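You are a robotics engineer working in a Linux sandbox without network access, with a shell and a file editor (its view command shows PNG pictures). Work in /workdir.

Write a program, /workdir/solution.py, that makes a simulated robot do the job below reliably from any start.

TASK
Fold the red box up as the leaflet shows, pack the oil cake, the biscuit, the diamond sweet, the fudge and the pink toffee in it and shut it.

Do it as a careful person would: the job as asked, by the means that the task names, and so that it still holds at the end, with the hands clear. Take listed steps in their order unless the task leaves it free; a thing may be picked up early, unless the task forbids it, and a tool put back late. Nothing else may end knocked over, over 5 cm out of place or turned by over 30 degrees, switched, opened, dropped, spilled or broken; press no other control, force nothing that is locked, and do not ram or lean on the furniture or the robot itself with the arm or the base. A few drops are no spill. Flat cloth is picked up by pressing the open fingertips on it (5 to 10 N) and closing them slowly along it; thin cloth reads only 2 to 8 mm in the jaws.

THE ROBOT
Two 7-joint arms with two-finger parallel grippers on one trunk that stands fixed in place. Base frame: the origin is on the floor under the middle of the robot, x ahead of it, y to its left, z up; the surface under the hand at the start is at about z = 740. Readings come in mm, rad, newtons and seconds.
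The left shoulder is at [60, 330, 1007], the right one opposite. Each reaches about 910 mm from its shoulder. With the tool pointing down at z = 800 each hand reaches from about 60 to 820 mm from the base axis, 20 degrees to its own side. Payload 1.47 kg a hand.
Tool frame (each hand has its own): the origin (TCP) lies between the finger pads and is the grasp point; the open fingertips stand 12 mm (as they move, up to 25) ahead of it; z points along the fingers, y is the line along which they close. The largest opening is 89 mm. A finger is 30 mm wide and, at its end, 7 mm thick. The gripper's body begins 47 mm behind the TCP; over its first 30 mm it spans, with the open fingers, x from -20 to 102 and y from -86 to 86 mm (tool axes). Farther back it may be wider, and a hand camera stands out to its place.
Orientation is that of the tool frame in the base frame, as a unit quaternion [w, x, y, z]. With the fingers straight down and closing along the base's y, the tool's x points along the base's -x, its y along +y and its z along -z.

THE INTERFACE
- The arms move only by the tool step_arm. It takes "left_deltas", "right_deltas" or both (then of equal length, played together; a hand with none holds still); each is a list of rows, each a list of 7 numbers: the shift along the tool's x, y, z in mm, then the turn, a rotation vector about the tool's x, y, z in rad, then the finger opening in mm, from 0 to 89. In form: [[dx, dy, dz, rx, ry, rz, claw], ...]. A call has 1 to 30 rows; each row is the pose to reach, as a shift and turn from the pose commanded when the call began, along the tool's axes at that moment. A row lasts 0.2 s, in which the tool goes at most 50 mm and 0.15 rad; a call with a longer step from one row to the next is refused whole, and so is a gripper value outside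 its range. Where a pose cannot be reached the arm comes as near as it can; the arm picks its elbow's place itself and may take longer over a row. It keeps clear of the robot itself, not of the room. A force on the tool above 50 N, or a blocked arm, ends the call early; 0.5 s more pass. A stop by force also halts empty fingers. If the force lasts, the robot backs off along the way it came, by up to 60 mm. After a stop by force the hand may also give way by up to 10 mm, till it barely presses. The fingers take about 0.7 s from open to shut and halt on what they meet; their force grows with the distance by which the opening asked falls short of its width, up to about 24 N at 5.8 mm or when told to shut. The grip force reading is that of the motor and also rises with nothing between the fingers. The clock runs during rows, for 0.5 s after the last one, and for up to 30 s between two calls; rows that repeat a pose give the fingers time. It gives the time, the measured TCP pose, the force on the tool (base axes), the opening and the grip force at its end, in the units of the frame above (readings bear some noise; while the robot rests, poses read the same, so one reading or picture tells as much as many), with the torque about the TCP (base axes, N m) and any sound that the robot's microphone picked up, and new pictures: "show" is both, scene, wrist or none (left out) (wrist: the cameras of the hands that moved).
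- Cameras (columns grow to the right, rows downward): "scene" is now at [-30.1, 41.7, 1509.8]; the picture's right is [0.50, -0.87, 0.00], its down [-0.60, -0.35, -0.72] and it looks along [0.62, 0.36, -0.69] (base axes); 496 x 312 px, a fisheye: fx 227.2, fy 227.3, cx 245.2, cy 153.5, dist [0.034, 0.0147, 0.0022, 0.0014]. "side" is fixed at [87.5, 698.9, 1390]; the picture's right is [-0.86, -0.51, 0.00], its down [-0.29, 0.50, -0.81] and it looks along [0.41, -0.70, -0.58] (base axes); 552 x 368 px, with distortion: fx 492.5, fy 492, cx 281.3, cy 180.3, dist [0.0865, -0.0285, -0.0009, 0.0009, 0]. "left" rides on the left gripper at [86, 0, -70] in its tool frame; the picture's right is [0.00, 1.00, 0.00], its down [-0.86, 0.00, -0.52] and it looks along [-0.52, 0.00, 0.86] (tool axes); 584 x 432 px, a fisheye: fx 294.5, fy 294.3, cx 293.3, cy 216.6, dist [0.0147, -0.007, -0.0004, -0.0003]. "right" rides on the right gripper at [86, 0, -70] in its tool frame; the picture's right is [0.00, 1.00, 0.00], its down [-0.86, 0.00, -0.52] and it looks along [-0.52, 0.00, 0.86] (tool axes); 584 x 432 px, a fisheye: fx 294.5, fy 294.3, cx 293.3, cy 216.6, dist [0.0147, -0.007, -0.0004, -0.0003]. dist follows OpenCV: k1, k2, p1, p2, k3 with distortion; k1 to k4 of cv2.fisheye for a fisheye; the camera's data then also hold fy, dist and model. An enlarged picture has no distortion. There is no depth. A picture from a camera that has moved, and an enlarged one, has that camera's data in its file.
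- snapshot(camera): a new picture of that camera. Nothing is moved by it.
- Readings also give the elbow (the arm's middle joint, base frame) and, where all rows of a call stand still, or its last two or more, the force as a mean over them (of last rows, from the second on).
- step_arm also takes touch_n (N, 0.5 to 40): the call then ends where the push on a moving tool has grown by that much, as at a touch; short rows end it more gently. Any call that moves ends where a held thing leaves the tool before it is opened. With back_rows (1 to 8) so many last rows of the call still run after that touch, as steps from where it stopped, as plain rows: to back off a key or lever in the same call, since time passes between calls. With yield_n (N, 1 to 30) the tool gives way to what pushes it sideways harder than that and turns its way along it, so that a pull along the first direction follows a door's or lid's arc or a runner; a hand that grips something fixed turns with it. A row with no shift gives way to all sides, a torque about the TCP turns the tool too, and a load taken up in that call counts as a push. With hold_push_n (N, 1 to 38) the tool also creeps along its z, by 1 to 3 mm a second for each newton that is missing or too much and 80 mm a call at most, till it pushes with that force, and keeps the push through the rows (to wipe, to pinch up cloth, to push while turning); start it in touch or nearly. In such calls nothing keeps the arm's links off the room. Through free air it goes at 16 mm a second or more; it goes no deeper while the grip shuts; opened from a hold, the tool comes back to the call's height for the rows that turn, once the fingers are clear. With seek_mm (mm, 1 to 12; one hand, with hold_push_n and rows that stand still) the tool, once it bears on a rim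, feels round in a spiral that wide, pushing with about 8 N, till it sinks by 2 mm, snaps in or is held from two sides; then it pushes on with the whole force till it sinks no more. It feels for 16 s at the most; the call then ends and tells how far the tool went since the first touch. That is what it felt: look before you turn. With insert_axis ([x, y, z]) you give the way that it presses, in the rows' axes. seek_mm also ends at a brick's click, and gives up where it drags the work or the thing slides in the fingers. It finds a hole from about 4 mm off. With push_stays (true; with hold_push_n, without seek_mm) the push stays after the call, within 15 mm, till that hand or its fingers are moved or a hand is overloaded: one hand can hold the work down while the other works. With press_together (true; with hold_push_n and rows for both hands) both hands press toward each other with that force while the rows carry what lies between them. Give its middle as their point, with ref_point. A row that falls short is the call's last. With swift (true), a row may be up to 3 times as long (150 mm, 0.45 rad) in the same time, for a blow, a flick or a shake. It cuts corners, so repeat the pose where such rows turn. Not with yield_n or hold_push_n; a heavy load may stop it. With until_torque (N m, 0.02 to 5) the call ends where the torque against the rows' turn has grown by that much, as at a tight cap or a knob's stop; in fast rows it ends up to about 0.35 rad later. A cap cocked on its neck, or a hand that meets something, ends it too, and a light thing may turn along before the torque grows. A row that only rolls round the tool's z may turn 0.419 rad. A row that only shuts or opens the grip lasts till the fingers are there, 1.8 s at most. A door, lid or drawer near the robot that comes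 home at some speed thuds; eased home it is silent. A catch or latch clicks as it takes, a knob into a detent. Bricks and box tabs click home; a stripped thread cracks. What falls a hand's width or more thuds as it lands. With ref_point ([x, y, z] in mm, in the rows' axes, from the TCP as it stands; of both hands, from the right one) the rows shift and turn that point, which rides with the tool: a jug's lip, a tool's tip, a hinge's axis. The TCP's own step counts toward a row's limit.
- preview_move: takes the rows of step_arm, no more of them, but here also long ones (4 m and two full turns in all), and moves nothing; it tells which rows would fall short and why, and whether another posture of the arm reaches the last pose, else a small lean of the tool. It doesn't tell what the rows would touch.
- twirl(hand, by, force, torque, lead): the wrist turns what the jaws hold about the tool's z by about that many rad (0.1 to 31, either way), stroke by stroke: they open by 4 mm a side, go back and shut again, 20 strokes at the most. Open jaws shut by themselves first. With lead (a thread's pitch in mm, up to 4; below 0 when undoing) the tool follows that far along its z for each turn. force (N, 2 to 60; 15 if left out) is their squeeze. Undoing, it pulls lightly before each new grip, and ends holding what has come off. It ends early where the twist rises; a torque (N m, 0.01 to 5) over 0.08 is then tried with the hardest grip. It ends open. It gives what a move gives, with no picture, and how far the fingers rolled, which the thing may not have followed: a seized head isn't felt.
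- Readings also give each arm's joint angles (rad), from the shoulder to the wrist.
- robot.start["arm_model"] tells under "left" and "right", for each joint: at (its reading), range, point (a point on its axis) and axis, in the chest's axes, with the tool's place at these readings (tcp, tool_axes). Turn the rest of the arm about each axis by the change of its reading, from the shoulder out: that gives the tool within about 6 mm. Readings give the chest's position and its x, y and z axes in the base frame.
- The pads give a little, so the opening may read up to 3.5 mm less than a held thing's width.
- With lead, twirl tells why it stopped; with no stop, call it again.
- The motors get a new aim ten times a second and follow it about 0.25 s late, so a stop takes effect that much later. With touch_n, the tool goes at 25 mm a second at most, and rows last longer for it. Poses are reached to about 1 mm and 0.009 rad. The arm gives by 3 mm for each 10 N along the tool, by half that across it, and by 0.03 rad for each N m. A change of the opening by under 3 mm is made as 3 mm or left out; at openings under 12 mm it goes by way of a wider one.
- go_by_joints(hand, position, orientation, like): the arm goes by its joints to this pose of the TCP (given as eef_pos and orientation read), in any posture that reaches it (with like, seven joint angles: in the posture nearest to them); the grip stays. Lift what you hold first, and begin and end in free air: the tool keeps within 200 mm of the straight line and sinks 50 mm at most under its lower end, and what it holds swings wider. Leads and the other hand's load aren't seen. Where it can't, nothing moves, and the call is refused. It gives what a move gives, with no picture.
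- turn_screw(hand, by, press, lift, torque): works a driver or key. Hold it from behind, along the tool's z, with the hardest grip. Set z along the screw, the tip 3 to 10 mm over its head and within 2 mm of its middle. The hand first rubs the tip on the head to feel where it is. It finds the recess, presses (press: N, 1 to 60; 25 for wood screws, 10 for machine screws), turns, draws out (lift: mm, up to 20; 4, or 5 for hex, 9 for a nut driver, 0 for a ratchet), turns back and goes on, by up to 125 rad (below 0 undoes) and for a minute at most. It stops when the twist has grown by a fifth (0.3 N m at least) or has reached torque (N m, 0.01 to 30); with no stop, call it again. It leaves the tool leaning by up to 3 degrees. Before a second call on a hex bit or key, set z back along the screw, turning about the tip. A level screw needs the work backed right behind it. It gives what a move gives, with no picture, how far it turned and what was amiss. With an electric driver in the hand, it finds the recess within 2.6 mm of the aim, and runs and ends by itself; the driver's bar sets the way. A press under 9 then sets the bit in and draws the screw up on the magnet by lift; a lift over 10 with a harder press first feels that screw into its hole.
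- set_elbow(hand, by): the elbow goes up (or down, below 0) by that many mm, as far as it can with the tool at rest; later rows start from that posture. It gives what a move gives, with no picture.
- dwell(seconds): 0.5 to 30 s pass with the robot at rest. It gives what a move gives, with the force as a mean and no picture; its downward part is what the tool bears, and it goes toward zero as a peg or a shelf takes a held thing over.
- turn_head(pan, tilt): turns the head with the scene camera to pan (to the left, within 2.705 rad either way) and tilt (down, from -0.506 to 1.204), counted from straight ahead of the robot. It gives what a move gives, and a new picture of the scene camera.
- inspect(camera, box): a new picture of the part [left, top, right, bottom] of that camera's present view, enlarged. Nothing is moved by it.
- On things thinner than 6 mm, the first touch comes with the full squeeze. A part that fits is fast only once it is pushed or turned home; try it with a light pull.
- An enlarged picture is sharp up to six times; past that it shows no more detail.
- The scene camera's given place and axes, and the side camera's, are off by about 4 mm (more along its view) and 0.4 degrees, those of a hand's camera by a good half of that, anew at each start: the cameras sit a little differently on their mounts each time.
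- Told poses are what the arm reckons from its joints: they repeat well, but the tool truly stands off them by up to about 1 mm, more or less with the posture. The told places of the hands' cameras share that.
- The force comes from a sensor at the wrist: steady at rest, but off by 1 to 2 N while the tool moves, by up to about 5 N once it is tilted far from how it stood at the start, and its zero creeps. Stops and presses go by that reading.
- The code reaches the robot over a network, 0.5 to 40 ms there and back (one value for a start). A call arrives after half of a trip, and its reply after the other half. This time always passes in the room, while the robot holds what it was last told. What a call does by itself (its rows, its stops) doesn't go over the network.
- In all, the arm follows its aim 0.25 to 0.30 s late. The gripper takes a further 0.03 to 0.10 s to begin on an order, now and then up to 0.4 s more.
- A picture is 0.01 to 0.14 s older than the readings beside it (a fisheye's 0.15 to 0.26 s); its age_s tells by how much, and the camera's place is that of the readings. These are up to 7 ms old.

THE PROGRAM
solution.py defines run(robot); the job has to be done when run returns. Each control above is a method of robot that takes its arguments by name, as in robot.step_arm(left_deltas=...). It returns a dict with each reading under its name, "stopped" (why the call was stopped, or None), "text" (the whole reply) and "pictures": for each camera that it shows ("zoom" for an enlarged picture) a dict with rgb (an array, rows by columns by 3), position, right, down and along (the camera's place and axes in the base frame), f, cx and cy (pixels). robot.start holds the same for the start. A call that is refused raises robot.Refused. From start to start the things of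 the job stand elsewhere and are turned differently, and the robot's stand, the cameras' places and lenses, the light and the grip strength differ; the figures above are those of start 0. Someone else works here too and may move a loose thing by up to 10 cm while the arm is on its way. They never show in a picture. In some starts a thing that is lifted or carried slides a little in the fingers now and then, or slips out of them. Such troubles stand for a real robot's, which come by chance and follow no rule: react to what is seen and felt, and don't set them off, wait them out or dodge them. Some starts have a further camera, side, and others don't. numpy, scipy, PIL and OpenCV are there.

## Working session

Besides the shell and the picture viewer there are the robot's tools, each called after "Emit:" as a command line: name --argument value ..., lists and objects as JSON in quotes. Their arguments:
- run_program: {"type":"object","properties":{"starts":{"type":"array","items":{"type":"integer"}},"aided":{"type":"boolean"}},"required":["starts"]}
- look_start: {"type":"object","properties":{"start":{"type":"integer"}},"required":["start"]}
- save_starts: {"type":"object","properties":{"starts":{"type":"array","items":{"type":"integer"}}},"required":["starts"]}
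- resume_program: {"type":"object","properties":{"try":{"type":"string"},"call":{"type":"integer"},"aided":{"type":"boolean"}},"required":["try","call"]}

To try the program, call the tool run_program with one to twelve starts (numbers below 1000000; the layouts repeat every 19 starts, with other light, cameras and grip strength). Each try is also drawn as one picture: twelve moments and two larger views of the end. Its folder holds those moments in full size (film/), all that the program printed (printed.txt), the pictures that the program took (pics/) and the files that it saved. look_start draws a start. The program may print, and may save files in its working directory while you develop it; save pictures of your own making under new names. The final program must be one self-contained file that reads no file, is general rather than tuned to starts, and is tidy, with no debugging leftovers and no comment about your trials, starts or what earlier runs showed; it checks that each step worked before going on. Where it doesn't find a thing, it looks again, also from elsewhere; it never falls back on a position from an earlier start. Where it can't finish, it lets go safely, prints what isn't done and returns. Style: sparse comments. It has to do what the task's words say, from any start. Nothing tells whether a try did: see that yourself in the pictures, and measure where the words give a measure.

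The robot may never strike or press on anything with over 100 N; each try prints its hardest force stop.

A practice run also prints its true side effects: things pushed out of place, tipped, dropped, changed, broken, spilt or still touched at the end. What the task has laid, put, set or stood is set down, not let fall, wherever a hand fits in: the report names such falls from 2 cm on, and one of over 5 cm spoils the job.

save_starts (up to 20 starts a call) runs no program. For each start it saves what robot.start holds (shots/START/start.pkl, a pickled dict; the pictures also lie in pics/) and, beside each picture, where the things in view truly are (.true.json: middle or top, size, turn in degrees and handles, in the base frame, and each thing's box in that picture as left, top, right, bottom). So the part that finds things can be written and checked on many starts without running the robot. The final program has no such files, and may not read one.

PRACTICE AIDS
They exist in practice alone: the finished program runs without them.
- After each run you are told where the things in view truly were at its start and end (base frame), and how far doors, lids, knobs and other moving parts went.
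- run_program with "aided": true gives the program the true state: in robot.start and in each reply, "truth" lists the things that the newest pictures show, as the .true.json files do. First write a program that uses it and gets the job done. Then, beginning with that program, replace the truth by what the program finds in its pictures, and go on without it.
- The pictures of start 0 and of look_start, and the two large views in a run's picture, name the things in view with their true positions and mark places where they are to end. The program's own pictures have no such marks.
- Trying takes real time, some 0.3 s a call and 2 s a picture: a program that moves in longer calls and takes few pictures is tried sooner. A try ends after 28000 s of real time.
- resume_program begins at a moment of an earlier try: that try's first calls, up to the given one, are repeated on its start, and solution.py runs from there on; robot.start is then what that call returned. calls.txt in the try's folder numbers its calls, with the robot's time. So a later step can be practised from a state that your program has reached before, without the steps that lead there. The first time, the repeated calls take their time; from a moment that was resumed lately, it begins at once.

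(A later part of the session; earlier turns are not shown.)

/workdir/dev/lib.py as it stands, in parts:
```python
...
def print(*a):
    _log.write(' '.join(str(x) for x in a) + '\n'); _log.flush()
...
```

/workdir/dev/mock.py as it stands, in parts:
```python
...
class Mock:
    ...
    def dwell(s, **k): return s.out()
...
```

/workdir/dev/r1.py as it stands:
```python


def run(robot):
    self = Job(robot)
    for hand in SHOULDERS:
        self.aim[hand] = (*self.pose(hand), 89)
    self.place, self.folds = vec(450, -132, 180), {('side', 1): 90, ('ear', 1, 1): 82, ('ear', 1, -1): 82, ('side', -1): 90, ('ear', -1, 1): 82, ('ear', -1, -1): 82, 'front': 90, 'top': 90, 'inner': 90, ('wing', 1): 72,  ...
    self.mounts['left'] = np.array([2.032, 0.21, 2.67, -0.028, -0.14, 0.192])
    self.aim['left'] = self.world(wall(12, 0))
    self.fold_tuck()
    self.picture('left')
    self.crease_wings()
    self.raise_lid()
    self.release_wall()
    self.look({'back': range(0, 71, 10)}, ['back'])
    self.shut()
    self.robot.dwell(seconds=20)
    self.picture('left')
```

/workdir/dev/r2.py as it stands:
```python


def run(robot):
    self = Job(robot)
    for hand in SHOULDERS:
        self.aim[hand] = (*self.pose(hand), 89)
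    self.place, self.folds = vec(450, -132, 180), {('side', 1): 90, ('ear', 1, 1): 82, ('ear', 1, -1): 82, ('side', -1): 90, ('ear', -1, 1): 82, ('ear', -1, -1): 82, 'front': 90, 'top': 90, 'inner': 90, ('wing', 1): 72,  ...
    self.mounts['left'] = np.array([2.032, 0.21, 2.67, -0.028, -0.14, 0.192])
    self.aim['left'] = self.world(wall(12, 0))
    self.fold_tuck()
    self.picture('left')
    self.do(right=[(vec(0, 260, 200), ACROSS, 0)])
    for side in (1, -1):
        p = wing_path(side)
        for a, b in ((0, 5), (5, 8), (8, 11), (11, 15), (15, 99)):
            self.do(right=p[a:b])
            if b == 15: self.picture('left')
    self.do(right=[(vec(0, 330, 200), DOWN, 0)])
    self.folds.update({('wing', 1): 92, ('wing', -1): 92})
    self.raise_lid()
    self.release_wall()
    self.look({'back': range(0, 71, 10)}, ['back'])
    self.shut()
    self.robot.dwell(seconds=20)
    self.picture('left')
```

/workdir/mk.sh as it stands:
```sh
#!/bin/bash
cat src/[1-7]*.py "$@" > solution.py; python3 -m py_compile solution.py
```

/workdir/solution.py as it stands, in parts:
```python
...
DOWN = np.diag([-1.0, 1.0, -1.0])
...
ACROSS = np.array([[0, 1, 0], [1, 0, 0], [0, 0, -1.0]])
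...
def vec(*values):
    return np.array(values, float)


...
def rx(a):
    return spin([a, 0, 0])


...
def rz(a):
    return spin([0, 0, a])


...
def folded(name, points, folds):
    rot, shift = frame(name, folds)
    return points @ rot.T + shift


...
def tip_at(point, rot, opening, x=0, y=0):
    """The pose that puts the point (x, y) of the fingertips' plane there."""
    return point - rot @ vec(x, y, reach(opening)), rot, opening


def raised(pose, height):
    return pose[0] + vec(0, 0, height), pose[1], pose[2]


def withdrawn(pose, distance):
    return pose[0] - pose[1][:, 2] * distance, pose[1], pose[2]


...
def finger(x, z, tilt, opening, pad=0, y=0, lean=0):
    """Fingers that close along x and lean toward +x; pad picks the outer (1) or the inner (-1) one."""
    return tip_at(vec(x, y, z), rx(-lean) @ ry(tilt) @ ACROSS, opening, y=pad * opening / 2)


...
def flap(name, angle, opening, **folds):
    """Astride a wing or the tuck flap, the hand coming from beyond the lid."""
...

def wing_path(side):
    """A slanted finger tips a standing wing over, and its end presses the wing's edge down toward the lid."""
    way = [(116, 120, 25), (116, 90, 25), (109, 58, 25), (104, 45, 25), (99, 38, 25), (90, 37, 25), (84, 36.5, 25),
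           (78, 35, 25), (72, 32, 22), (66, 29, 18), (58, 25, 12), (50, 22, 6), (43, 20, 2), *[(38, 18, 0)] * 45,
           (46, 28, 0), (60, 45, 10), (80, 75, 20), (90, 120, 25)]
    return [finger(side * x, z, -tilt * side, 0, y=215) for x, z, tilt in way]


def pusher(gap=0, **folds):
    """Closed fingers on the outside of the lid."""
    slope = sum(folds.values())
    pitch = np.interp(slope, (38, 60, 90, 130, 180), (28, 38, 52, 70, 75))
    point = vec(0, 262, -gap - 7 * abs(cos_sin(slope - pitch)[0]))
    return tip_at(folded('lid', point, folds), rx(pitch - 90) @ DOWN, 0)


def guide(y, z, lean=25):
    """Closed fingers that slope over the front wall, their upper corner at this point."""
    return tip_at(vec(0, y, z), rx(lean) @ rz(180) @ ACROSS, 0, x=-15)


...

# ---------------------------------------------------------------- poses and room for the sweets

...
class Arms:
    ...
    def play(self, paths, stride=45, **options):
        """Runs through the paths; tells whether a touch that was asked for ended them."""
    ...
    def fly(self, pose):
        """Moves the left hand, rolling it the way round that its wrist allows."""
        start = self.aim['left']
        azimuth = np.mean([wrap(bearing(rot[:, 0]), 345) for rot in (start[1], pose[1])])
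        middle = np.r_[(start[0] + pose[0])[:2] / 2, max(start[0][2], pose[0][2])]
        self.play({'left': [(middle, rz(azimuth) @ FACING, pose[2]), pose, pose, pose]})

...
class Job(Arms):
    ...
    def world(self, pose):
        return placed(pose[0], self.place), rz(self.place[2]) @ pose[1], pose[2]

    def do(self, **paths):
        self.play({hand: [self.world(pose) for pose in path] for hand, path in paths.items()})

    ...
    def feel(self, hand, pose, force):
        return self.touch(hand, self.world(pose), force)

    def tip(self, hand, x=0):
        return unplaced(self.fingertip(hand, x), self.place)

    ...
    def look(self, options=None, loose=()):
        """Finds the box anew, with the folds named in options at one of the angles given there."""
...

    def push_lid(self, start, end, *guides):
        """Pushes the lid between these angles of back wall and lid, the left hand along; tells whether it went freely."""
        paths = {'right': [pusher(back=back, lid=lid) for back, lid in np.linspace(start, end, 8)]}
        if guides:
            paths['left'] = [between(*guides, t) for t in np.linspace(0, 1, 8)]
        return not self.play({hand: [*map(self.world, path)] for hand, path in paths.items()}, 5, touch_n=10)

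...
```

```bash
cd /workdir; python3 - <<'E'
import sys; sys.path.insert(0,'dev'); from sub import *
cut('4','def wing_path','def pusher','''def wing_path(side):
    """A slanted finger presses a standing wing nearly flat onto the lid, and the lid onto the table."""
    way = [(116, 120), (116, 90), (109, 58), (104, 45), (99, 38), (90, 37), (84, 36.5), (78, 35), (72, 32), (67, 28.5),
           (62, 23), (58, 18), *[(55, 13)] * 45, (60, 32), (75, 50), (90, 75), (90, 120)]
    return [finger(side * x, z, -25 * side, 0, y=215) for x, z in way]


''')
cut('4','def guide','# ---------------------------------------------------------------- poses and room','''def clasp(lid, along=210, opening=89, pitch=None):
    """Open fingers, one on the nearly shut lid and one behind the back wall, where it keeps the box from sliding."""
    point = folded('lid', vec(0, along, 0), {'back': 90, 'lid': lid})
    pitch = pitch or np.degrees(np.arcsin((84 - point[1]) / opening))
    return tip_at(point, rx(pitch - 90) @ DOWN, opening, y=-opening / 2)


def guide(y, z, lean=25):
    """Closed fingers that slope over the front wall, their upper corner at this point."""
    return tip_at(vec(0, y, z), rx(lean) @ rz(180) @ ACROSS, 0, x=-15)


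def tucker(lid, tuck=106):
    """Closed fingers on the outside of the tuck flap."""
    along, lean = np.interp(lid, (74, 81), (315, 299)), np.interp(lid, (62, 74), (40, 25))
    return guide(*folded('tuck', vec(0, along, 0), {'back': 90, 'lid': lid, 'tuck': tuck})[1:], lean)


''')
cut('6','    def push_lid',None,'''    def push(self, **paths):
        """Tells whether the hands got through their paths without meeting resistance."""
        return not self.play({hand: [*map(self.world, path)] for hand, path in paths.items()}, 5, touch_n=10)

    def swing_lid(self, start, end):
        return self.push(right=[pusher(back=back, lid=lid) for back, lid in np.linspace(start, end, 8)])

    def tuck_in(self):
        """Leads the tuck flap down behind the front wall, against which it then springs and holds the lid."""
        self.do(right=[clasp(62, 262 - 52 * t, 89 * t, 70) for t in np.linspace(0, 1, 10)] + [clasp(62)] * 2)
        around = [guide(-80, 68), guide(-112, 80), guide(-125, 112, 35), guide(-105, 138, 40)]
        self.do(left=around + [tucker(62, tuck) for tuck in np.linspace(30, 106, 12)])
        lids = np.linspace(62, 81, 12)
        if not self.push(left=map(tucker, lids), right=map(clasp, lids)):
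            return False
        self.do(left=[guide(-80, 65), guide(-100, 77)])
        return self.push(right=map(clasp, range(81, 94, 2)))

    def shut(self):
        back, lid = self.folds['back'], self.folds.get('lid', 0)
        start, upright = pusher(35, back=back, lid=lid), (90, max(lid, 35))
        self.fly(self.world(guide(-110, 130)))
        self.do(left=[guide(-76, 80), guide(-76, 63)], right=[raised(withdrawn(start, 70), 40), withdrawn(start, 70), start])
        if self.feel('left', guide(-76, 45), 2):
            self.do(left=[raised(guide(-76, self.tip('left', -15)[2]), -4)] * 2, right=[pusher(back=back, lid=lid)])
            if self.swing_lid((back, lid), upright) and self.swing_lid(upright, (90, 62)) and self.tuck_in():
                self.robot.dwell(seconds=8)
                self.folds.update(back=90, lid=90)
        self.play({'right': [withdrawn(self.aim['right'], distance) for distance in (10, 40, 160)]}, 15)
        self.do(left=[guide(-100, 77), guide(-152, 157)])
        self.look({'back': range(30, 91, 10), 'lid': range(0, 91, 10)}, ['back', 'lid'])
        return self.folds['back'] + self.folds['lid'] > 174
''')
E
./mk.sh dev/r1.py dev/spy.py; python3 - <<'E'
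import sys; sys.path.insert(0,'/workdir')
import os; os.chdir('/tmp')
from solution import *
for l in (62,70,75,81,87,93):
    p,R,o=clasp(l); print(l, p, p+R@vec(0,44.5,12.2), p+R@vec(0,-44.5,12.2), end=' | ')
    p,R,o=tucker(min(l,81)); print(p+R@vec(-15,0,24.7), p+R@vec(15,0,24.7))
E
```

```text
62 [ 0.  55.8 72.7] [ 0.  84.  36.2] [ 0.  12.9 89.7] | [  0.  -61.7  94.5] [ -0.  -84.7  75.2]
70 [ 0.  52.5 66.8] [ 0. 84. 33.] [ 0.   8.2 79.8] | [  0.  -66.3  74.2] [ -0.  -92.3  59.2]
75 [ 0.  50.9 62.5] [ 0.  84.  30.3] [ 0.   6.1 73.3] | [  0.  -67.8  63.5] [ -0.  -95.   50.8]
81 [ 0.  49.5 56.5] [ 0.  84.  25.9] [ 0.   4.2 65.3] | [  0.  -69.9  61.4] [ -0.  -97.1  48.8]
87 [ 0.  48.7 49.5] [ 0.  84.  19.8] [ 0.   3.2 57.1] | [  0.  -69.9  61.4] [ -0.  -97.1  48.8]
93 [ 0.  48.6 41.5] [ 0.  84.  11.9] [ 0.   3.  48.9] | [  0.  -69.9  61.4] [ -0.  -97.1  48.8]
```

Emit:
resume_program --try "059_start8" --call 202 --aided true

```text
start 8: the program ran to its end; ended at 571 s after 40 calls; force stops 0; side effects: none; picture: runs/066_start8/film.png
truly, at the start (base frame, mm): red box middle [477.0, -192.0, 741.0], turned -124.0 degrees; oil cake middle [556.0, 83.0, 762.0], turned -104.0 degrees; red box inside top [479.0, -193.0, 743.0], turned -124.0 degrees; biscuit middle [614.0, 143.0, 756.0], turned -104.0 degrees; diamond sweet middle [636.0, 63.0, 756.0], turned -96.0 degrees; fudge middle [693.0, 123.0, 758.0], turned -20.0 degrees; pink toffee middle [715.0, 43.0, 757.0], turned -111.0 degrees; red box right side middle [417.0, -280.0, 741.0], turned to -0.0 degrees (shut 90.0, open 0.0); red box right back ear middle [505.0, -340.0, 741.0], turned to 0.0 degrees (shut 90.0, open 0.0); red box right front ear middle [329.0, -220.0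, 741.0], turned to -0.0 degrees (shut 90.0, open 0.0); red box front wall middle [389.0, -132.0, 741.0], turned to -0.0 degrees (shut 90.0, open 0.0); red box back wall middle [566.0, -252.0, 741.0], turned to -0.0 degrees (shut 90.0, open 0.0); cotton wick middle [445.0, 252.0, 757.0], turned 90.0 degrees; cotton wick middle [395.0, 252.0, 757.0], turned 90.0 degrees; cotton wick middle [495.0, 252.0, 757.0], turned 90.0 degrees; red box wall top middle [366.0, -116.0, 741.0], turned to -0.0 degrees (shut 90.0, open 0.0)
truly, at the end (base frame, mm): red box middle [453.0, -122.0, 741.0], turned 180.0 degrees; oil cake middle [556.0, 83.0, 762.0], turned -104.0 degrees; red box inside top [453.0, -123.0, 743.0], turned 180.0 degrees; biscuit middle [614.0, 143.0, 756.0], turned -104.0 degrees; diamond sweet middle [636.0, 63.0, 756.0], turned -96.0 degrees; fudge middle [693.0, 123.0, 758.0], turned -20.0 degrees; pink toffee middle [715.0, 43.0, 757.0], turned -111.0 degrees; red box lid flap middle [453.0, -222.0, 943.0], turned to 60.0 degrees (shut 90.0, open 0.0); red box right lid wing middle [377.0, -218.0, 860.0], turned to 92.7 degrees (shut 90.0, open 0.0); red box lid middle [453.0, -237.0, 856.0], turned to 39.4 degrees (shut 90.0, open 0.0); red box left lid wing middle [529.0, -218.0, 860.0], turned to 94.0 degrees (shut 90.0, open 0.0); red box right back ear middle [400.0, -201.0, 766.0], turned to 87.3 degrees (shut 90.0, open 0.0); red box right side middle [372.0, -121.0, 767.0], turned to 90.3 degrees (shut 90.0, open 0.0); red box back wall middle [453.0, -220.0, 761.0], turned to 49.3 degrees (shut 90.0, open 0.0); red box wall top middle [454.0, -43.0, 792.0], turned to 87.1 degrees (shut 90.0, open 0.0); red box left back ear middle [507.0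, -202.0, 767.0], turned to 86.3 degrees (shut 90.0, open 0.0)
truly, parts that move: red box right side turns from 90 (shut) to 0 (open) degrees: -0 at the start, -0 to 90.3 on the way, 90.3 at the end; red box right back ear turns from 90 (shut) to 0 (open) degrees: 0 at the start, 0 to 90 on the way, 87.3 at the end; red box right front ear turns from 90 (shut) to 0 (open) degrees: -0 at the start, -0 to -0 on the way, -0 at the end; red box front wall turns from 90 (shut) to 0 (open) degrees: -0 at the start, -0 to 90.4 on the way, 89.4 at the end; red box back wall turns from 90 (shut) to 0 (open) degrees: -0 at the start, -0 to 90.5 on the way, 49.3 at the end; red box wall top turns from 90 (shut) to 0 (open) degrees: -0 at the start, -0 to 88.7 on the way, 87.1 at the end; red box inner wall turns from 90 (shut) to 0 (open) degrees: 91.9 at the start, 91.9 to 92.2 on the way, 92.1 at the end; red box left front ear turns from 90 (shut) to 0 (open) degrees: 89.6 at the start, 89.6 to 89.9 on the way, 89.6 at the end
```

```bash
cd /workdir; W=200 ./L 066_start8 | tail -80
```

```text
[1] 430.9 take_flap<fold_tuck  |r F=[-0.7  0.3 -0.2] w=88.9 IW=92 FW=90 WT=89 LFE=90 RS=90 LS=89 RBE=86 LBE=84
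[2] 433.2 take_flap<fold_tuck  |r F=[-0.4  0.2 -0.1] w=2.9 RLW=71
[3] 438.0 fold_tuck<g  |r F=[-0.2 -2.6  0.1] w=3.3 LF=104 LLW=76
[4] 442.6 fold_tuck<g  |r F=[-0.2 -2.8  0. ] w=3.3
[5] 445.1 fold_tuck<g  |r F=[-0.6  0.5  0.2] w=49.9 LF=60
   == fold_tuck () -> True [ 450. -132.  180.]   
[6]  picture<run snapshot
[7] 451.2 crease_wings<run  |r F=[0.8 0.3 2.7] w=0.0 RLW=147
[8] 457.0 crease_wings<run  |r F=[0.9 0.8 2.8] w=0.0 RLW=156
[9] 462.8 crease_wings<run  |r F=[-0.1  0.2  0.2] w=0.0 RLW=93
[10] 468.5 crease_wings<run  |r F=[-0.3  0.5  4. ] w=0.0 LLW=158
[11] 474.3 crease_wings<run  |r F=[-0.3  0.5  3.7] w=0.0
[12] 480.1 crease_wings<run  |r F=[-0.3  0.1  0.3] w=0.0
[13] 482.3 raise_lid<g  |r F=[-0.6  0.1 -0.1] w=0.0
[14] 484.3 tip_tray<raise_lid  |l F=[-0.1  0.8  0.6] w=9.2 |r F=[-0.5 -0.  -0.2] w=0.0 <red box [450.0, -125.0, 777.0] 180.0 24>
[15] 485.6 raise_lid<g  |r F=[-0.5 -0.  -0.3] w=0.0 LLW=94
[16] 487.4 tip_tray<raise_lid  |l F=[-0.3 -0.7  0.5] w=9.2 |r F=[-0.4  0.4 -0.3] w=0.0 <red box [451.0, -131.0, 742.0] 180.0 0> L=4
[17] 493.0 raise_lid<g  |r F=[-0.6  0.9  0.1] w=0.0 L=13
[18] 495.1 raise_lid<g  |r F=[-0.6 -0.  -0.1] w=0.0 L=0
[19] 496.1 raise_lid<g  |r F=[-0.9  0.1 -0.3] w=0.0
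   == raise_lid () -> None [ 450. -132.  180.]   
[20] 497.8 release_wall<run  |l F=[-0.2  0.3  0.5] w=30.4
[21] 500.4 overview<look  |r F=[-0.5  0.3  0.2] w=88.9 BW=39
[22] 502.6 fly<view  |l F=[-0.1  0.3  0.4] w=88.9
[23]  picture<view snapshot
   == look  -> None [ 451.8 -131.6  180. ] err=[-0.8 -0.4  0. ] {'back': 40} [0.84]
[24] 506.4 fly<shut  |l F=[-0.5  0.3  0.5] w=0.0
[25] 509.9 shut<g  |l F=[-0.2  0.4  0.6] w=0.0 |r F=[-0.6  0.1 -0.1] w=0.0 ERR=[ 0.9 -1.3  1.9]
[26] 511.6 touch<shut  |l F=[-0.2  0.3  0.6] w=0.0
[27] 512.6 shut<g  |l F=[ 1.2 -0.7  6.9] w=0.0 |r F=[-0.4  0.2 -0.4] w=0.0
[28] 519.0 push<swing_lid  |r F=[-0.4  0.6 -0.3] w=0.0 L=4
[29] 525.3 push<swing_lid  |r F=[-0.9  1.4  0.7] w=0.0 L=32
[30] 528.9 push<swing_lid  |r F=[-0.7  0.7  1.1] w=0.0 L=61
[31] 533.0 tuck_in<shut  |r F=[-0.5  0.5  1.6] w=88.9 BW=90 LBE=90 RBE=90
[32] 537.0 tuck_in<shut  |l F=[-0.  -1.9  0.8] w=0.0 LF=95
[33] 540.0 push<tuck_in  |l F=[-0.2 -1.3  0.4] w=0.0 |r F=[-0.1  1.9  3.3] w=89.1 L=74
[34] 543.0 shut<g  |r F=[-0.5  0.4 -0.1] w=88.9 <red box [453.0, -122.0, 741.0] 180.0 0> LF=60 L=39
[35] 544.4 shut<g  |l F=[-0.1  0.5  0.7] w=0.0 BW=49
[36] 546.6 overview<look  |r F=[-0.4  0.7  0.8] w=88.9 ERR=[-1.   2.8  4.2] ERRrot=[-10.   4.  -4.]
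[37] 550.1 fly<view  |l F=[-0.1  0.6  0.3] w=88.9 RBE=87 LBE=86
[38]  picture<view snapshot
   == look  -> None [ 453.5 -119.9  179.8] err=[-0.5 -2.1 -0.2] {'back': 46, 'lid': 42} [0.93]
   == shut () -> False [ 453.5 -119.9  179.8]   
[39] 570.9 run dwell
[40]  picture<run snapshot
real 324
```

```bash
cd /workdir; python3 - <<'E'
import sys; sys.path.insert(0,'dev'); from sub import *
sub('4','def tucker(lid, tuck=106):','def tucker(lid, tuck=122):')
sub('6','np.linspace(30, 106, 12)','np.linspace(30, 122, 12)')
s=open('dev/r1.py').read()
s=s.replace("    self.shut()\n","""    self.push = lambda **paths: dev_push(self, **paths)
    self.shut()
""")
s+='''

def dev_push(self, **paths):
    paths = {h: list(p) for h, p in paths.items()}
    if 'left' not in paths:
        return Job.push(self, **paths)
    for i in range(0, 12, 3):
        if not Job.push(self, **{h: p[i:i + 3] for h, p in paths.items()}):
            return False
    return True
'''
open('dev/r2.py','w').write(s)
E
./mk.sh dev/r2.py dev/spy.py; python3 - <<'E'
import sys; sys.path.insert(0,'/workdir')
import os; os.chdir('/tmp')
from solution import *
for l in (62,70,75,78,81):
    p,R,o=tucker(min(l,81)); print(l,p+R@vec(-15,0,24.7), p+R@vec(15,0,24.7))
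E
```

```text
62 [  0.  -53.4  93.5] [ -0.  -76.4  74.2]
70 [  0.  -58.   74.3] [ -0.  -84.   59.3]
75 [  0.  -60.1  64.3] [ -0.  -87.3  51.6]
78 [  0.  -62.9  63.3] [ -0.  -90.1  50.6]
81 [  0. -66.  62.] [ -0.  -93.2  49.4]
```

Emit:
resume_program --try "066_start8" --call 202 --aided true

```text
start 8: the program ran to its end; ended at 584 s after 46 calls; force stops 0; side effects: none; picture: runs/067_start8/film.png
truly, at the start (base frame, mm): red box middle [477.0, -192.0, 741.0], turned -124.0 degrees; oil cake middle [556.0, 83.0, 762.0], turned -104.0 degrees; red box inside top [479.0, -193.0, 743.0], turned -124.0 degrees; biscuit middle [614.0, 143.0, 756.0], turned -104.0 degrees; diamond sweet middle [636.0, 63.0, 756.0], turned -96.0 degrees; fudge middle [693.0, 123.0, 758.0], turned -20.0 degrees; pink toffee middle [715.0, 43.0, 757.0], turned -111.0 degrees; red box right side middle [417.0, -280.0, 741.0], turned to -0.0 degrees (shut 90.0, open 0.0); red box right back ear middle [505.0, -340.0, 741.0], turned to 0.0 degrees (shut 90.0, open 0.0); red box right front ear middle [329.0, -220.0, 741.0], turned to -0.0 degrees (shut 90.0, open 0.0); red box front wall middle [389.0, -132.0, 741.0], turned to -0.0 degrees (shut 90.0, open 0.0); red box back wall middle [566.0, -252.0, 741.0], turned to -0.0 degrees (shut 90.0, open 0.0); cotton wick middle [445.0, 252.0, 757.0], turned 90.0 degrees; cotton wick middle [395.0, 252.0, 757.0], turned 90.0 degrees; cotton wick middle [495.0, 252.0, 757.0], turned 90.0 degrees; red box wall top middle [366.0, -116.0, 741.0], turned to -0.0 degrees (shut 90.0, open 0.0)
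truly, at the end (base frame, mm): red box middle [453.0, -133.0, 741.0], turned -179.0 degrees; oil cake middle [556.0, 83.0, 762.0], turned -104.0 degrees; red box inside top [453.0, -135.0, 743.0], turned -179.0 degrees; biscuit middle [614.0, 143.0, 756.0], turned -104.0 degrees; diamond sweet middle [636.0, 63.0, 756.0], turned -96.0 degrees; fudge middle [693.0, 123.0, 758.0], turned -20.0 degrees; pink toffee middle [715.0, 43.0, 757.0], turned -111.0 degrees; red box lid middle [453.0, -140.0, 789.0], turned to 94.2 degrees (shut 90.0, open 0.0); red box right lid wing middle [377.0, -138.0, 770.0], turned to 93.3 degrees (shut 90.0, open 0.0); red box right side middle [371.0, -134.0, 767.0], turned to 90.3 degrees (shut 90.0, open 0.0); red box right back ear middle [400.0, -212.0, 766.0], turned to 89.5 degrees (shut 90.0, open 0.0); red box back wall middle [453.0, -215.0, 767.0], turned to 87.6 degrees (shut 90.0, open 0.0); red box wall top middle [452.0, -54.0, 792.0], turned to 87.1 degrees (shut 90.0, open 0.0); red box lid flap middle [452.0, -63.0, 766.0], turned to 85.6 degrees (shut 90.0, open 0.0); red box inner wall middle [452.0, -58.0, 767.0], turned to 92.1 degrees (shut 90.0, open 0.0); red box front wall middle [452.0, -51.0, 767.0], turned to 89.4 degrees (shut 90.0, open 0.0)
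truly, parts that move: red box right side turns from 90 (shut) to 0 (open) degrees: -0 at the start, -0 to 90.3 on the way, 90.3 at the end; red box right back ear turns from 90 (shut) to 0 (open) degrees: 0 at the start, 0 to 90 on the way, 89.5 at the end; red box right front ear turns from 90 (shut) to 0 (open) degrees: -0 at the start, -0 to -0 on the way, -0 at the end; red box front wall turns from 90 (shut) to 0 (open) degrees: -0 at the start, -0 to 90.5 on the way, 89.4 at the end; red box back wall turns from 90 (shut) to 0 (open) degrees: -0 at the start, -0 to 90.5 on the way, 87.6 at the end; red box wall top turns from 90 (shut) to 0 (open) degrees: -0 at the start, -0 to 88.7 on the way, 87.1 at the end; red box inner wall turns from 90 (shut) to 0 (open) degrees: 91.9 at the start, 91.9 to 92.2 on the way, 92.1 at the end; red box left front ear turns from 90 (shut) to 0 (open) degrees: 89.6 at the start, 89.6 to 90 on the way, 89.6 at the end
```

```bash
cd /workdir; W=200 ./L 067_start8 | tail -24
```

```text
[26] 512.8 touch<shut  |l F=[-0.2  0.4  0.8] w=0.0
[27] 513.8 shut<g  |l F=[ 1.4 -0.9  6.9] w=0.0 |r F=[-0.7  0.4 -0.1] w=0.0
[28] 520.2 push<dev_push  |r F=[-0.5  0.9 -0.3] w=0.0 L=4
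[29] 526.3 push<dev_push  |r F=[-0.6  1.4  0.7] w=0.0 L=33
[30] 529.9 push<dev_push  |r F=[-0.3  1.   0.7] w=0.0 L=61
[31] 533.3 tuck_in<shut  |r F=[-1.   0.5  1.2] w=88.9 BW=90 RBE=90 LBE=90
[32] 537.3 tuck_in<shut  |l F=[-1.  -2.1  0.8] w=0.0 LF=108
[33] 538.5 push<dev_push  |l F=[-0.4 -1.5  0.6] w=0.0 |r F=[0.5 2.8 3.7] w=89.1 LF=111 L=64
[34] 539.6 push<dev_push  |l F=[-1.1 -1.9  0.5] w=0.0 |r F=[0.  3.4 2.9] w=89.1 gf=1.1 L=69
[35] 540.8 push<dev_push  |l F=[ 0.2 -1.6  0.6] w=0.0 |r F=[-0.5  2.6  3.8] w=89.1 L=73
[36] 542.0 push<dev_push  |l F=[-0.  -1.8  0.6] w=0.0 |r F=[-0.5  3.2  4.6] w=88.9 gf=1.3 LF=98 L=79
[37] 543.0 tuck_in<shut  |l F=[0.3 0.8 0.2] w=0.0 L=81 LF=94
[38] 545.0 push<dev_push  |r F=[-0.2  0.5  2.1] w=88.9 BW=88 L=94 LF=86
[39] 553.5 shut<g dwell
[40] 556.5 shut<g  |r F=[0.3 0.3 0. ] w=88.9
[41] 557.8 shut<g  |l F=[0.  0.7 0.5] w=0.0
[42] 560.0 overview<look  |r F=[-0.6  0.8  0.3] w=88.9 ERR=[ 1.4 -0.8  2.4]
[43] 563.6 fly<view  |l F=[-0.2  0.6  0.2] w=88.9
[44]  picture<view snapshot
   == look  -> None [ 454.9 -131.   180.4] err=[-2.  -2.  -0.6] {'back': 84, 'lid': 92} [0.98]
   == shut () -> True [ 454.9 -131.   180.4]   
[45] 584.4 run dwell
[46]  picture<run snapshot
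real 269
```

```bash
cd /workdir; cat src/2_vision.py src/3_plan.py
```

```text
# ---------------------------------------------------------------- pictures

def remounted(pic, mount):
    """The picture, with its camera shifted and turned along the camera's own axes."""
    axes = np.array([pic['right'], pic['down'], pic['along']])
    return {**pic, 'eye': pic['position'] + mount[:3] @ axes, 'axes': spin(mount[3:]).T @ axes}


def project(pic, points):
    q = (points - pic['eye']) @ pic['axes'].T
    r = np.hypot(q[..., 0], q[..., 1]) + 1e-9
    t = np.minimum(np.arctan2(r, q[..., 2]), 1.6)
    t = t * (1 + sum(k * t ** (2 * i + 2) for i, k in enumerate(pic['dist'])))
    return q[..., :2] * (t / r)[..., None] * vec(pic['f'], pic['fy']) + vec(pic['cx'], pic['cy'])


def sample(image, pixels, outside=0):
    pixels = np.float32(pixels)
    return cv2.remap(np.float32(image), pixels[..., 0], pixels[..., 1], cv2.INTER_LINEAR, borderValue=outside)


class TopView:
    """A picture as it falls on a level plane; rows run along y, columns along x."""

    def __init__(self, pic, middle, half, cell, height=0):
        self.eye, self.cell, self.height = pic['eye'], cell, height
        steps = np.arange(-half, half + cell, cell, float)
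        self.cells = np.stack(np.meshgrid(steps + middle[0], steps + middle[1]), -1)
        self.rgb = sample(pic['rgb'], project(pic, np.insert(self.cells, 2, TABLE + height, 2)))

    def cover(self, shapes, place, corner=None, size=None):
        """Mask of the cells that convex shapes at this place hide."""
        mask = np.zeros(size or self.cells.shape[:2], np.float32)
        corner = self.cells[0, 0] if corner is None else corner
        for shape in shapes:
            rays = placed(shape, place) - self.eye
            flat = self.eye[:2] + rays[:, :2] * (TABLE + self.height - self.eye[2]) / rays[:, 2:]
            cv2.fillConvexPoly(mask, cv2.convexHull(np.int32((flat - corner) / self.cell * 8)), 1, shift=3)
        return mask

    def match(self, votes, shapes, near, radius, yaws, halo=0):
        """The place at which the shapes cover the best votes, and their mean vote there less that of a halo."""
        half = round(radius / self.cell)
        votes = np.pad(np.float32(votes), half, 'edge' if halo else 'constant')
        best = (None, -np.inf)
        for yaw in yaws:
            mask = self.cover(shapes, (*near[:2], yaw), near[:2] - half * self.cell, (2 * half + 1,) * 2)
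            ring = cv2.dilate(mask, np.ones((3, 3)), iterations=round(halo / self.cell)) - mask
            weights = mask / mask.sum() - 1.6 * ring / max(ring.sum(), 1)
            _, score, _, (u, v) = cv2.minMaxLoc(cv2.matchTemplate(votes, weights, cv2.TM_CCORR))
            if score > best[1]:
                best = (vec(*self.cells[v, u], yaw), score)
        return best


def is_red(rgb):
    r, g, b = np.moveaxis(np.float32(rgb), -1, 0)
    return (r > 1.9 * g + 4) & (r > 1.9 * b) & (g < 1.4 * b + 8) & (r > 25)


def card_votes(rgb):
    return np.where(is_red(rgb), 1.0, -1.0 * (rgb[..., 1] > 60))


def match_card(pic, folds, near):
    view = TopView(pic, near, 600, 5)
    place, score = view.match(card_votes(view.rgb), card_shapes(folds), near, 350, range(20, 380, 3))
    return place if score > 0.3 else None


def card_mask(pic, place, folds):
    mask = np.zeros(pic['rgb'].shape[:2], np.float32)
    for name, (points, _) in RIMS.items():
        for face in (0, 3):
            pixels = project(pic, placed(folded(name, lifted(points, face), folds), place))
            cv2.fillPoly(mask, [np.int32(pixels * 8)], 1, shift=3)
    return mask


def guess_folds(pics, place, folds, options):
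    """Of the angles that each fold may have, the one that explains the red best; the expected one in doubt."""
    votes, folds = [card_votes(pic['rgb']) for pic in pics], dict(folds)

    def agreement(trial):
        return sum((card_mask(pic, place, trial) * vote).sum() for pic, vote in zip(pics, votes))

    for name, angles in options.items():
        scores = [agreement({**folds, name: a}) for a in angles]
        if max(scores) > agreement(folds) + 80 * len(pics):
            folds[name] = angles[np.argmax(scores)]
    return folds


def silhouette(pic, place, folds):
    """Per panel, the points of its outline that stand out against the background, their pixels and normals."""
    mask, found = card_mask(pic, place, folds), {}
    for name, (points, normals) in RIMS.items():
        def pixels(flat, face):
            return project(pic, placed(folded(name, lifted(flat, face), folds), place))
        at = pixels(points, 3)
        out = (pixels(points + normals[:, ::-1] * vec(-1, 1), 3) - at)[:, ::-1] * vec(-1, 1)
        out *= np.sign((out * (pixels(points + normals, 3) - at)).sum(1, keepdims=True) + 1e-9)
        out /= np.linalg.norm(out, axis=1, keepdims=True)
        rot, shift = frame(name, folds)
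        face = 3.0 * ((unplaced(pic['eye'], place) - shift) @ rot[:, 2] > 1.5)
        at = pixels(points, face)
        clear = sample(mask, at[:, None] + out[:, None] * vec(4, 7, 10)[:, None], 1).max(1) < 0.5
        if clear.any():
            found[name] = lifted(points, face)[clear], at[clear], out[clear]
    return found


def find_edges(pic, at, out, span):
    """How far along each normal the red card gives way to something lighter; nan where it doesn't."""
    steps = np.arange(-span - 3, span + 3.1, 0.5)
    rgb = sample(pic['rgb'], at[:, None] + out[:, None] * steps[:, None])
    tint = rgb[..., 0] - rgb[..., 1]
    inner, outer = rgb[:, :-12], rgb[:, 12:]
    valid = is_red(inner) & ~is_red(outer) & (outer[..., 1] > 1.4 * inner[..., 1])
    drop = (tint[:, 4:-8] - tint[:, 8:-4]) * valid
    rows, best = np.arange(len(at))[:, None], drop.argmax(1)
    near = best[:, None] + np.arange(12)
    slope = np.maximum(tint[rows, near] - tint[rows, near + 1], 0) ** 2 + 1e-6
    return np.where(drop.max(1) > 8, (slope * (steps[near] + 0.25)).sum(1) / slope.sum(1), np.nan)


def fit_card(pics, place, folds, loose=(), calibrate=False):
    """Fits the card's place, the loose folds and, if asked, the camera's mount to the card's edges.

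    Also gives the share of the expected silhouette that was found where it belongs.
    """
    def unpack(x):
        views = [remounted(pic, x[-6:]) for pic in pics] if calibrate else pics
        return views, x[:3], {**folds, **dict(zip(loose, x[3:]))}

    def misses(x):
        views, where, angles = unpack(x)
        errors = []
        for i, parts, target, out in seen:
            points = np.vstack([folded(name, part[0], angles) for name, part in parts.items()])
            errors.append(((project(views[i], placed(points, where)) - target) * out).sum(1))
        return np.concatenate(errors)

    first = x = np.r_[place, [folds.get(name, 0) for name in loose], np.zeros(6 * calibrate)]
    doubt = np.r_[30, 30, 10, [15] * len(loose), [2, 2, 3, 0.3, 0.3, 0.3] * calibrate]
    for span in (20, 10, 4, 3):
        views, where, angles = unpack(x)
        seen = []
        for i, pic in enumerate(views):
            parts = silhouette(pic, where, angles)
            if parts:
                at, out = (np.vstack([part[k] for part in parts.values()]) for k in (1, 2))
                seen.append((i, parts, at + out * find_edges(pic, at, out, span)[:, None], out))
        if not seen:
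            return place, folds, np.zeros(6), 0
        x = least_squares(lambda v: np.r_[np.nan_to_num(misses(v)), (v - first) / doubt], x,
                          loss='cauchy', f_scale=span / 4, x_scale=doubt, max_nfev=12).x
    return *unpack(x)[1:], x[-6:] if calibrate else np.zeros(6), np.mean(np.abs(misses(x)) < 2)


def tones(rgb):
    r, g, b = np.moveaxis(np.log(rgb + 5.0), -1, 0)
    return np.stack([r - g, b - g, g], -1)


def table_tone(pic):
    seen = tones(pic['rgb'][::4, ::4]).reshape(-1, 3)
    pale = (np.abs(seen[:, :2] - (0.1, -0.15)) < 0.22).all(1) & (seen[:, 2] > 4.3)
    return np.median(seen[pale] if pale.any() else seen, 0)


def find_board(pic, near):
    view = TopView(pic, near, 350, 4, BOARD_TOP)
    red, blue, _ = np.moveaxis(tones(view.rgb) - table_tone(pic), -1, 0)
    place, score = view.match((red < -0.2) & (blue < -0.2), [lifted(BOARD, BOARD_TOP)], near, 170, range(0, 180, 6), 16)
    return place if score > 0.4 else None


def likeness(seen, tone, tolerance):
    return 1 / (1 + (((seen - tone) / tolerance) ** 2).sum(2) ** 2 / 9)


def find_sweet(pic, sweet, near, base):
    """The sweet's place on ground of this height: first by its usual tone, then by the one that it shows."""
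    shape = np.vstack([lifted(sweet.outline, z) for z in (base, base + min(sweet.height, 20))])
    pic = {**pic, 'rgb': pic['rgb'][:240]}  # the fingers fill the rows below
    tone, place = sweet.tone, near
    for half, cell, step in ((150, 2, 12), (50, 0.8, 3)):
        view = TopView(pic, place, half, cell, base + 10)
        seen = tones(cv2.GaussianBlur(view.rgb, (0, 0), 0.7)) - table_tone(pic)
        votes = likeness(seen, tone, sweet.tolerance) * (1 - likeness(seen, (0, 0, -0.2), (0.03, 0.03, 0.4)))
        place, score = view.match(votes, [shape], place, 50, range(0, sweet.period, step) if sweet.period > 45 else [0], 10)
        tone = np.average(seen, (0, 1), view.cover([shape], place) * votes + 1e-9)
    return place, score


# ---------------------------------------------------------------- where to work

BLANK = np.vstack([rim(panel[3], 25)[0] for panel in PANELS.values()])
OVERSTROKE = 1.5  # fingertips grip the card no better than the table does, so it lags behind them
TRAY = rim(PANELS['floor'][3], 25)[0]

# Ground that the card covers, ground that the hands sweep, and where the wrists have to go.
FOLDING = (BLANK, [(-30, -218), (0, -218), (30, -218), (-200, -70), (-200, 0), (-200, 70), (-165, 160), (-165, -160)],
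           {'left': [(150, 0, 270), (207, -15, 240), (0, -55, 275), (-20, -85, 245), (0, -78, 320)],
            'right': [(-233, 15, 276), (134, 223, 275), (-20, 115, 245)]})
PACKING = (np.vstack([TRAY, TRAY + (0, 200)]), [(-70, -125), (0, -125), (70, -125), (-140, -80), (-140, 80), (-150, 250)],
           {'left': [(-41, 19, 337), (6, 27, 337)],
            'right': [(168, 277, 376), (108, 195, 310), (-167, 500, 377), (0, 20, 320)]})


class Ground:
    """What stands around the flat blank, as the scene camera sees it."""

    def __init__(self, pic, place):
        self.view = view = TopView(pic, (600, -200), 600, 5)
        self.corner = view.cells[0, 0].copy()
        x, y = np.moveaxis(view.cells, -1, 0)
        card = (cv2.dilate(view.cover(card_shapes({}), place), np.ones((7, 7))) > 0) & (view.rgb.argmax(2) == 0)
        high, low = view.rgb.max(2), view.rgb.min(2)
        coloured = (high - low > 0.45 * high + 5) & ~card
        things = cv2.dilate(cv2.erode(np.uint8(coloured), np.ones((3, 3))), np.ones((5, 5)))
        drawings = self.drawings(is_red(view.rgb) & ~card, (high > 80) & ~coloured)
        self.edge = self.near_edge(view.rgb[..., 1], ~card & (np.abs(y + 150) < 300))
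        things[x < np.polyval(self.edge, y) + 15] = 0
        blocked = (things > 0) | (distance_transform_edt(drawings == 0) * view.cell < 55) & drawings.any()
        self.room = (distance_transform_edt(~blocked) - distance_transform_edt(blocked)) * view.cell

    @staticmethod
    def drawings(red, paper):
        """The hull of the leaflet's red drawings."""
        count, labels = cv2.connectedComponents(cv2.morphologyEx(np.uint8(red), cv2.MORPH_OPEN, np.ones((3, 3))))
        hull = np.zeros(red.shape, np.uint8)
        for label in range(1, count):
            blob = np.uint8(labels == label)
            ring = cv2.dilate(blob, np.ones((9, 9))) > cv2.dilate(blob, np.ones((5, 5)))
            if blob.sum() > 20 and paper[ring].mean() > 0.35:
                hull |= blob
        if hull.any():
            cv2.fillConvexPoly(hull, cv2.convexHull(cv2.findNonZero(hull)), 1)
        return hull

    def near_edge(self, light, usable):
        """Slope and offset of the line x(y) at which the dark floor ends."""
        x, y = np.moveaxis(self.view.cells[:, 2:-2], -1, 0)
        rise = np.clip(light[:, 4:] - light[:, :-4], 0, 90) * (usable[:, 4:] & usable[:, :-4])
        lines = []
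        for slope in np.linspace(-0.15, 0.15, 13):
            support, offsets = np.histogram(x - slope * y, np.arange(152.5, 400, 5), weights=rise)
            lines.append((support.max(), slope, offsets[support.argmax()] + 2.5))
        return max(lines)[1:]

    def overlap(self, points, places, margin):
        """How far the points come within the margin of something, at each of the places."""
        columns, rows = np.moveaxis(spread(points, places) - self.corner, -1, 0) / self.view.cell
        return np.maximum(margin - map_coordinates(self.room, [rows, columns], order=1, mode='nearest'), 0)

    def cost(self, work, places):
        card, hands, wrists = work
        total = (((places - (450, -130, 180)) / (15, 25, 2)) ** 2).sum(1)
        for points, margin, weight in ((card, 0, 0.3), (card, 20, 0.02), (hands, 0, 2), (hands, 25, 0.05)):
            total += weight * self.overlap(points, places, margin).max(1) ** 2
        total += np.maximum(np.polyval(self.edge, places[:, 1]) + 150 - places[:, 0], 0) ** 2 / 4
        for hand, points in wrists.items():
            level = np.linalg.norm(spread(points, places) - SHOULDERS[hand][:2], axis=2)
            span = np.hypot(level, TABLE + np.array(points)[:, 2] - SHOULDERS[hand][2])
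            total += (np.maximum(span - 675, 0) ** 2 / 8 + np.maximum(255 - span, 0) ** 2 / 4).sum(1)
        return total

    def best(self, work):
        places = np.mgrid[360:540:10, -330:-40:6, 168:204:4].reshape(3, -1).T.astype(float)
        return places[self.cost(work, places).argmin()]

    def route(self, start, goal):
        """Places along which the blank slides from start to goal, bent around what is in the way."""
        def bent(x):
            return np.vstack([start, x.reshape(-1, 3), goal])

        def strain(x):
            stretch = np.diff(bent(x), axis=0) * (1, 1, 2)
            return np.r_[stretch.ravel(), self.overlap(BLANK, bent(x)[1:-1], 35).max(1)]

        return bent(least_squares(strain, np.linspace(start, goal, 14)[1:-1].ravel(), max_nfev=60).x)
```

```bash
cd /workdir; ls runs/*/data.pkl; for r in 059_start9 059_start3; do W=190 ./L $r 'see|squeeze|pick|put|pack' | head -48; echo; done
```

```text
runs/042_start100/data.pkl
runs/042_start101/data.pkl
runs/042_start102/data.pkl
runs/042_start103/data.pkl
runs/042_start104/data.pkl
runs/042_start105/data.pkl
runs/043_start14/data.pkl
runs/043_start17/data.pkl
runs/044_start0/data.pkl
runs/044_start1/data.pkl
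runs/044_start17/data.pkl
runs/044_start7/data.pkl
runs/045_start0/data.pkl
runs/045_start1/data.pkl
runs/045_start17/data.pkl
runs/045_start7/data.pkl
runs/047_start1/data.pkl
runs/048_start1/data.pkl
runs/049_start1/data.pkl
runs/050_start1/data.pkl
runs/050_start11/data.pkl
runs/050_start16/data.pkl
runs/050_start4/data.pkl
runs/051_start1/data.pkl
runs/051_start17/data.pkl
runs/052_start1/data.pkl
runs/053_start17/data.pkl
runs/053_start7/data.pkl
runs/054_start7/data.pkl
runs/056_start0/data.pkl
runs/057_start0/data.pkl
runs/057_start1/data.pkl
runs/057_start17/data.pkl
runs/057_start7/data.pkl
runs/058_start0/data.pkl
runs/058_start7/data.pkl
runs/059_start2/data.pkl
runs/059_start3/data.pkl
runs/059_start5/data.pkl
runs/059_start6/data.pkl
runs/059_start8/data.pkl
runs/059_start9/data.pkl
runs/060_start8/data.pkl
runs/061_start2/data.pkl
runs/062_start8/data.pkl
runs/064_start8/data.pkl
runs/065_start8/data.pkl
runs/066_start8/data.pkl
runs/067_start8/data.pkl
      see oil cake [447.6  86.8   0. ] 0.61 err=[2.6 0.8] -0
      see biscuit [497.6 149.6   0. ] 0.37 err=[-1.4  0.6] -0
      see diamond sweet [524.4  72.4  54. ] 0.6 err=[-0.6  1.4] 0
      see fudge [578.  132.8 165. ] 0.42 err=[-1.  -1.2] 2
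      see pink toffee [604.8  56.4  75. ] 0.85 err=[-1.2  1.4] 3
      see oil cake [445.2  87.6   0. ] 0.64 err=[0.2 1.6] -0
      see biscuit [498.4 150.    0. ] 0.4 err=[-0.6  1. ] -0
      see diamond sweet [524.8  72.   54. ] 0.76 err=[-0.2  1. ] 0
[220] 491.1 fly<pick  |l F=[-0.3  0.3 -0.2] w=62.7 ERR=[ 0.1 -0.8  2.3] ERRrot=[11. -0. -3.]
[221] 492.1 pick<g  |l F=[-0.2  0.2  0.3] w=62.7 ERRrot=[10.  1. -3.]
[222] 496.2 touch<pick  |l F=[0.1 0.1 0.8] w=62.7
[223] 497.2 pick<g  |l F=[-0.1 -0.1  0. ] w=62.7
[224] 499.4 squeeze<pick  |l F=[ 0.2 -0.2  0.7] w=41.2 gf=4.6 left-tool
[225] 500.2 squeeze<pick  |l F=[-0.3 -0.3  0.3] w=40.3 gf=2.3
[226] 502.2 squeeze<pick  |l F=[-0.1 -0.3  1.1] w=38.1 gf=3.3 left-tool
[227] 503.0 squeeze<pick  |l F=[-0.4  0.1  0.3] w=37.5 gf=1.9
[228] 505.3 squeeze<pick  |l F=[-0.3 -0.1  0.5] w=33.9 gf=7.3 left-tool
[229] 506.3 squeeze<pick  |l F=[ 0.  -0.4  0.4] w=34.7 gf=3.8 left-tool
[230] 507.1 squeeze<pick  |l F=[-0.2 -0.1  0.3] w=33.9 gf=2.7
[231] 509.2 squeeze<pick  |l F=[-0.2 -0.2  0.3] w=32.5 gf=3.9
[232] 510.5 pick<g  |l F=[-0.1 -0.2  0.1] w=32.5 gf=4.6 <oil cake [445.0, 86.0, 820.0] -100.0 1>
   == pick ('oil cake', array([445.2,  87.6, 270. ]), 0, np.float64(63.0)) -> True [ 450.6 -129.8  179.9]   
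[233] 514.4 fly<put  |l F=[-0.   0.1  0.2] w=32.5 gf=4.1 <oil cake [493.0, -149.0, 819.0] 1.0 0>
[234] 518.4 touch<put  |l F=[-0.1 -0.1  0. ] w=32.5 gf=4.5 <oil cake [494.0, -149.0, 786.0] 1.0 0>
[235] 522.4 touch<put  |l F=[ 0.  -0.4  0.7] w=31.9 gf=6.3 <oil cake [493.0, -149.0, 758.0] 1.0 0>
[236] 523.9 put<g  |l F=[-0.  -0.1  0.5] w=54.3
[237] 525.3 put<g  |l F=[ 0.1 -0.5  0.1] w=54.3
   == put ('oil cake', array([ 491.5, -148.9,  370.9]), 0) -> True [ 450.6 -129.8  179.9]   
      see oil cake [ 492.7 -147.7    0. ] 0.33 err=[-0.3  1.3] -0
      see oil cake [ 493.1 -148.5    0. ] 0.3 err=[0.1 0.5] -0
      see oil cake [ 493.9 -148.5    0. ] 0.28 err=[0.9 0.5] -0
      see oil cake [ 493.3 -149.5    0. ] 0.32 err=[ 0.3 -0.5] -0
      see oil cake [ 494.  -147.1    0. ] 0.26 err=[1.  1.9] -0
      see oil cake [524.4 -64.8   0. ] 0.09 err=[31.4 84.2] -0
      see oil cake [662.4 194.4   0. ] 0.13 err=[169.4 343.4] -0

      see oil cake [657.2 167.2   0. ] 0.6 err=[-3.8 -4.8] 0
      see biscuit [657.6  91.2   0. ] 0.52 err=[-1.4  2.2] 0
      see diamond sweet [587.6 139.2  96. ] 0.44 err=[-1.4  6.2] 3
      see fudge [585.2  51.6  24. ] 0.81 err=[-0.8  1.6] 2
      see pink toffee [514.4  97.2  27. ] 0.78 err=[-1.6  2.2] 6
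      see oil cake [660.4 169.6   0. ] 0.7 err=[-0.6 -2.4] 0
      see biscuit [658.   90.8   0. ] 0.54 err=[-1.   1.8] 0
      see diamond sweet [588.  134.8  93. ] 0.7 err=[-1.   1.8] 0
[203] 454.1 fly<pick  |l F=[-0.3 -0.2 -0.1] w=62.8
[204] 454.9 pick<g  |l F=[0.4 0.1 1. ] w=62.8
[205] 459.0 touch<pick  |l F=[ 0.  -0.2  0.8] w=62.8
[206] 460.0 pick<g  |l F=[-0.1 -0.   0.4] w=62.8
[207] 462.1 squeeze<pick  |l F=[ 0.  -0.1  1.1] w=41.6 gf=4.1 left-tool
[208] 462.9 squeeze<pick  |l F=[ 0.1 -0.1  0.8] w=40.7 gf=2.3
[209] 464.9 squeeze<pick  |l F=[ 0.1 -0.1  0.9] w=38.4 gf=4.4 left-tool
[210] 465.7 squeeze<pick  |l F=[ 0.  -0.1  0.9] w=37.3 gf=3.1
[211] 467.0 pick<g  |l F=[-0.3 -0.   0. ] w=37.3 gf=3.0 <oil cake [660.0, 172.0, 817.0] 118.0 0>
   == pick ('oil cake', array([660.4, 169.6, 270. ]), 0, np.float64(63.0)) -> True [ 449.1 -146.7  179.8]   
[212] 471.0 fly<put  |l F=[-0.  -0.   0.1] w=37.3 gf=2.9 <oil cake [487.0, -167.0, 818.0] -142.0 0>
[213] 474.9 touch<put  |l F=[ 0.2 -0.1  0.5] w=37.3 gf=2.4 <oil cake [487.0, -167.0, 785.0] -142.0 0>
[214] 478.6 touch<put  |l F=[ 0.  -0.3  0.8] w=37.3 gf=3.4 <oil cake [486.0, -167.0, 758.0] -142.0 0>
[215] 480.2 put<g  |l F=[ 0.  -0.4  0.4] w=54.1
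[216] 481.5 put<g  |l F=[ 0.1 -0.5  0.4] w=54.1
   == put ('oil cake', array([ 490. , -165.9,  370.8]), 0) -> True [ 449.1 -146.7  179.8]   
      see oil cake [ 486.4 -164.3    0. ] 0.44 err=[0.4 2.7] 0
   == pack ('oil cake',) -> None [ 449.2 -146.8  179.9]   
      see biscuit [658.4  91.2   0. ] 0.42 err=[-0.6  2.2] 0
      see diamond sweet [586.  137.2  87. ] 0.58 err=[-3.   4.2] -6
      see fudge [585.6  52.   21. ] 0.75 err=[-0.4  2. ] -1
[223] 491.5 fly<pick  |l F=[-0.2 -0.1  0.2] w=64.9
[224] 492.3 pick<g  |l F=[ 0.2 -0.3  0.7] w=64.9
[225] 496.4 touch<pick  |l F=[-0.3 -0.3  1.1] w=64.9
[226] 497.4 pick<g  |l F=[-0.2 -0.2  0.7] w=64.9
[227] 498.9 squeeze<pick  |l F=[-0.2 -0.1  0.8] w=48.8 gf=3.8
[228] 500.3 pick<g  |l F=[ 0.2 -0.3  0.3] w=48.8 gf=3.1 <biscuit [658.0, 89.0, 811.0] 118.0 0>
   == pick ('biscuit', array([658.4,  91.2, 270. ]), 0, np.float64(65.0)) -> True [ 449.2 -146.8  179.9]   
[229] 505.8 fly<put  |l F=[-0.2 -0.1  0.6] w=48.8 gf=3.7 <biscuit [470.0, -113.0, 811.0] -73.0 0>
[230] 509.8 touch<put  |l F=[-0.3 -0.2  0.7] w=48.8 gf=4.2 <biscuit [470.0, -113.0, 778.0] -73.0 0>
[231] 513.5 touch<put  |l F=[-0.4 -0.2  0.9] w=48.8 gf=3.7 <biscuit [470.0, -113.0, 751.0] -73.0 0>
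[232] 515.1 put<g  |l F=[-0.2 -0.2  0.5] w=56.4
[233] 516.5 put<g  |l F=[-0.2 -0.3  0.3] w=56.4
   == put ('biscuit', array([ 470.2, -113.8,  438.9]), 0) -> True [ 449.2 -146.8  179.9]   
      see biscuit [ 469.  -112.2    0. ] 0.55 err=[-1.   0.8] -0
      see oil cake [ 487.6 -163.9    0. ] 0.37 err=[0.6 3.1] 0
   == pack ('biscuit',) -> None [ 449.5 -147.1  180. ]   
      see diamond sweet [586.8 137.6  96. ] 0.57 err=[-2.2  4.6] 3
      see fudge [586.   52.4  21. ] 0.79 err=[-0.   2.4] -1
      see pink toffee [515.2  96.4  21. ] 0.83 err=[-0.8  1.4] 0
```

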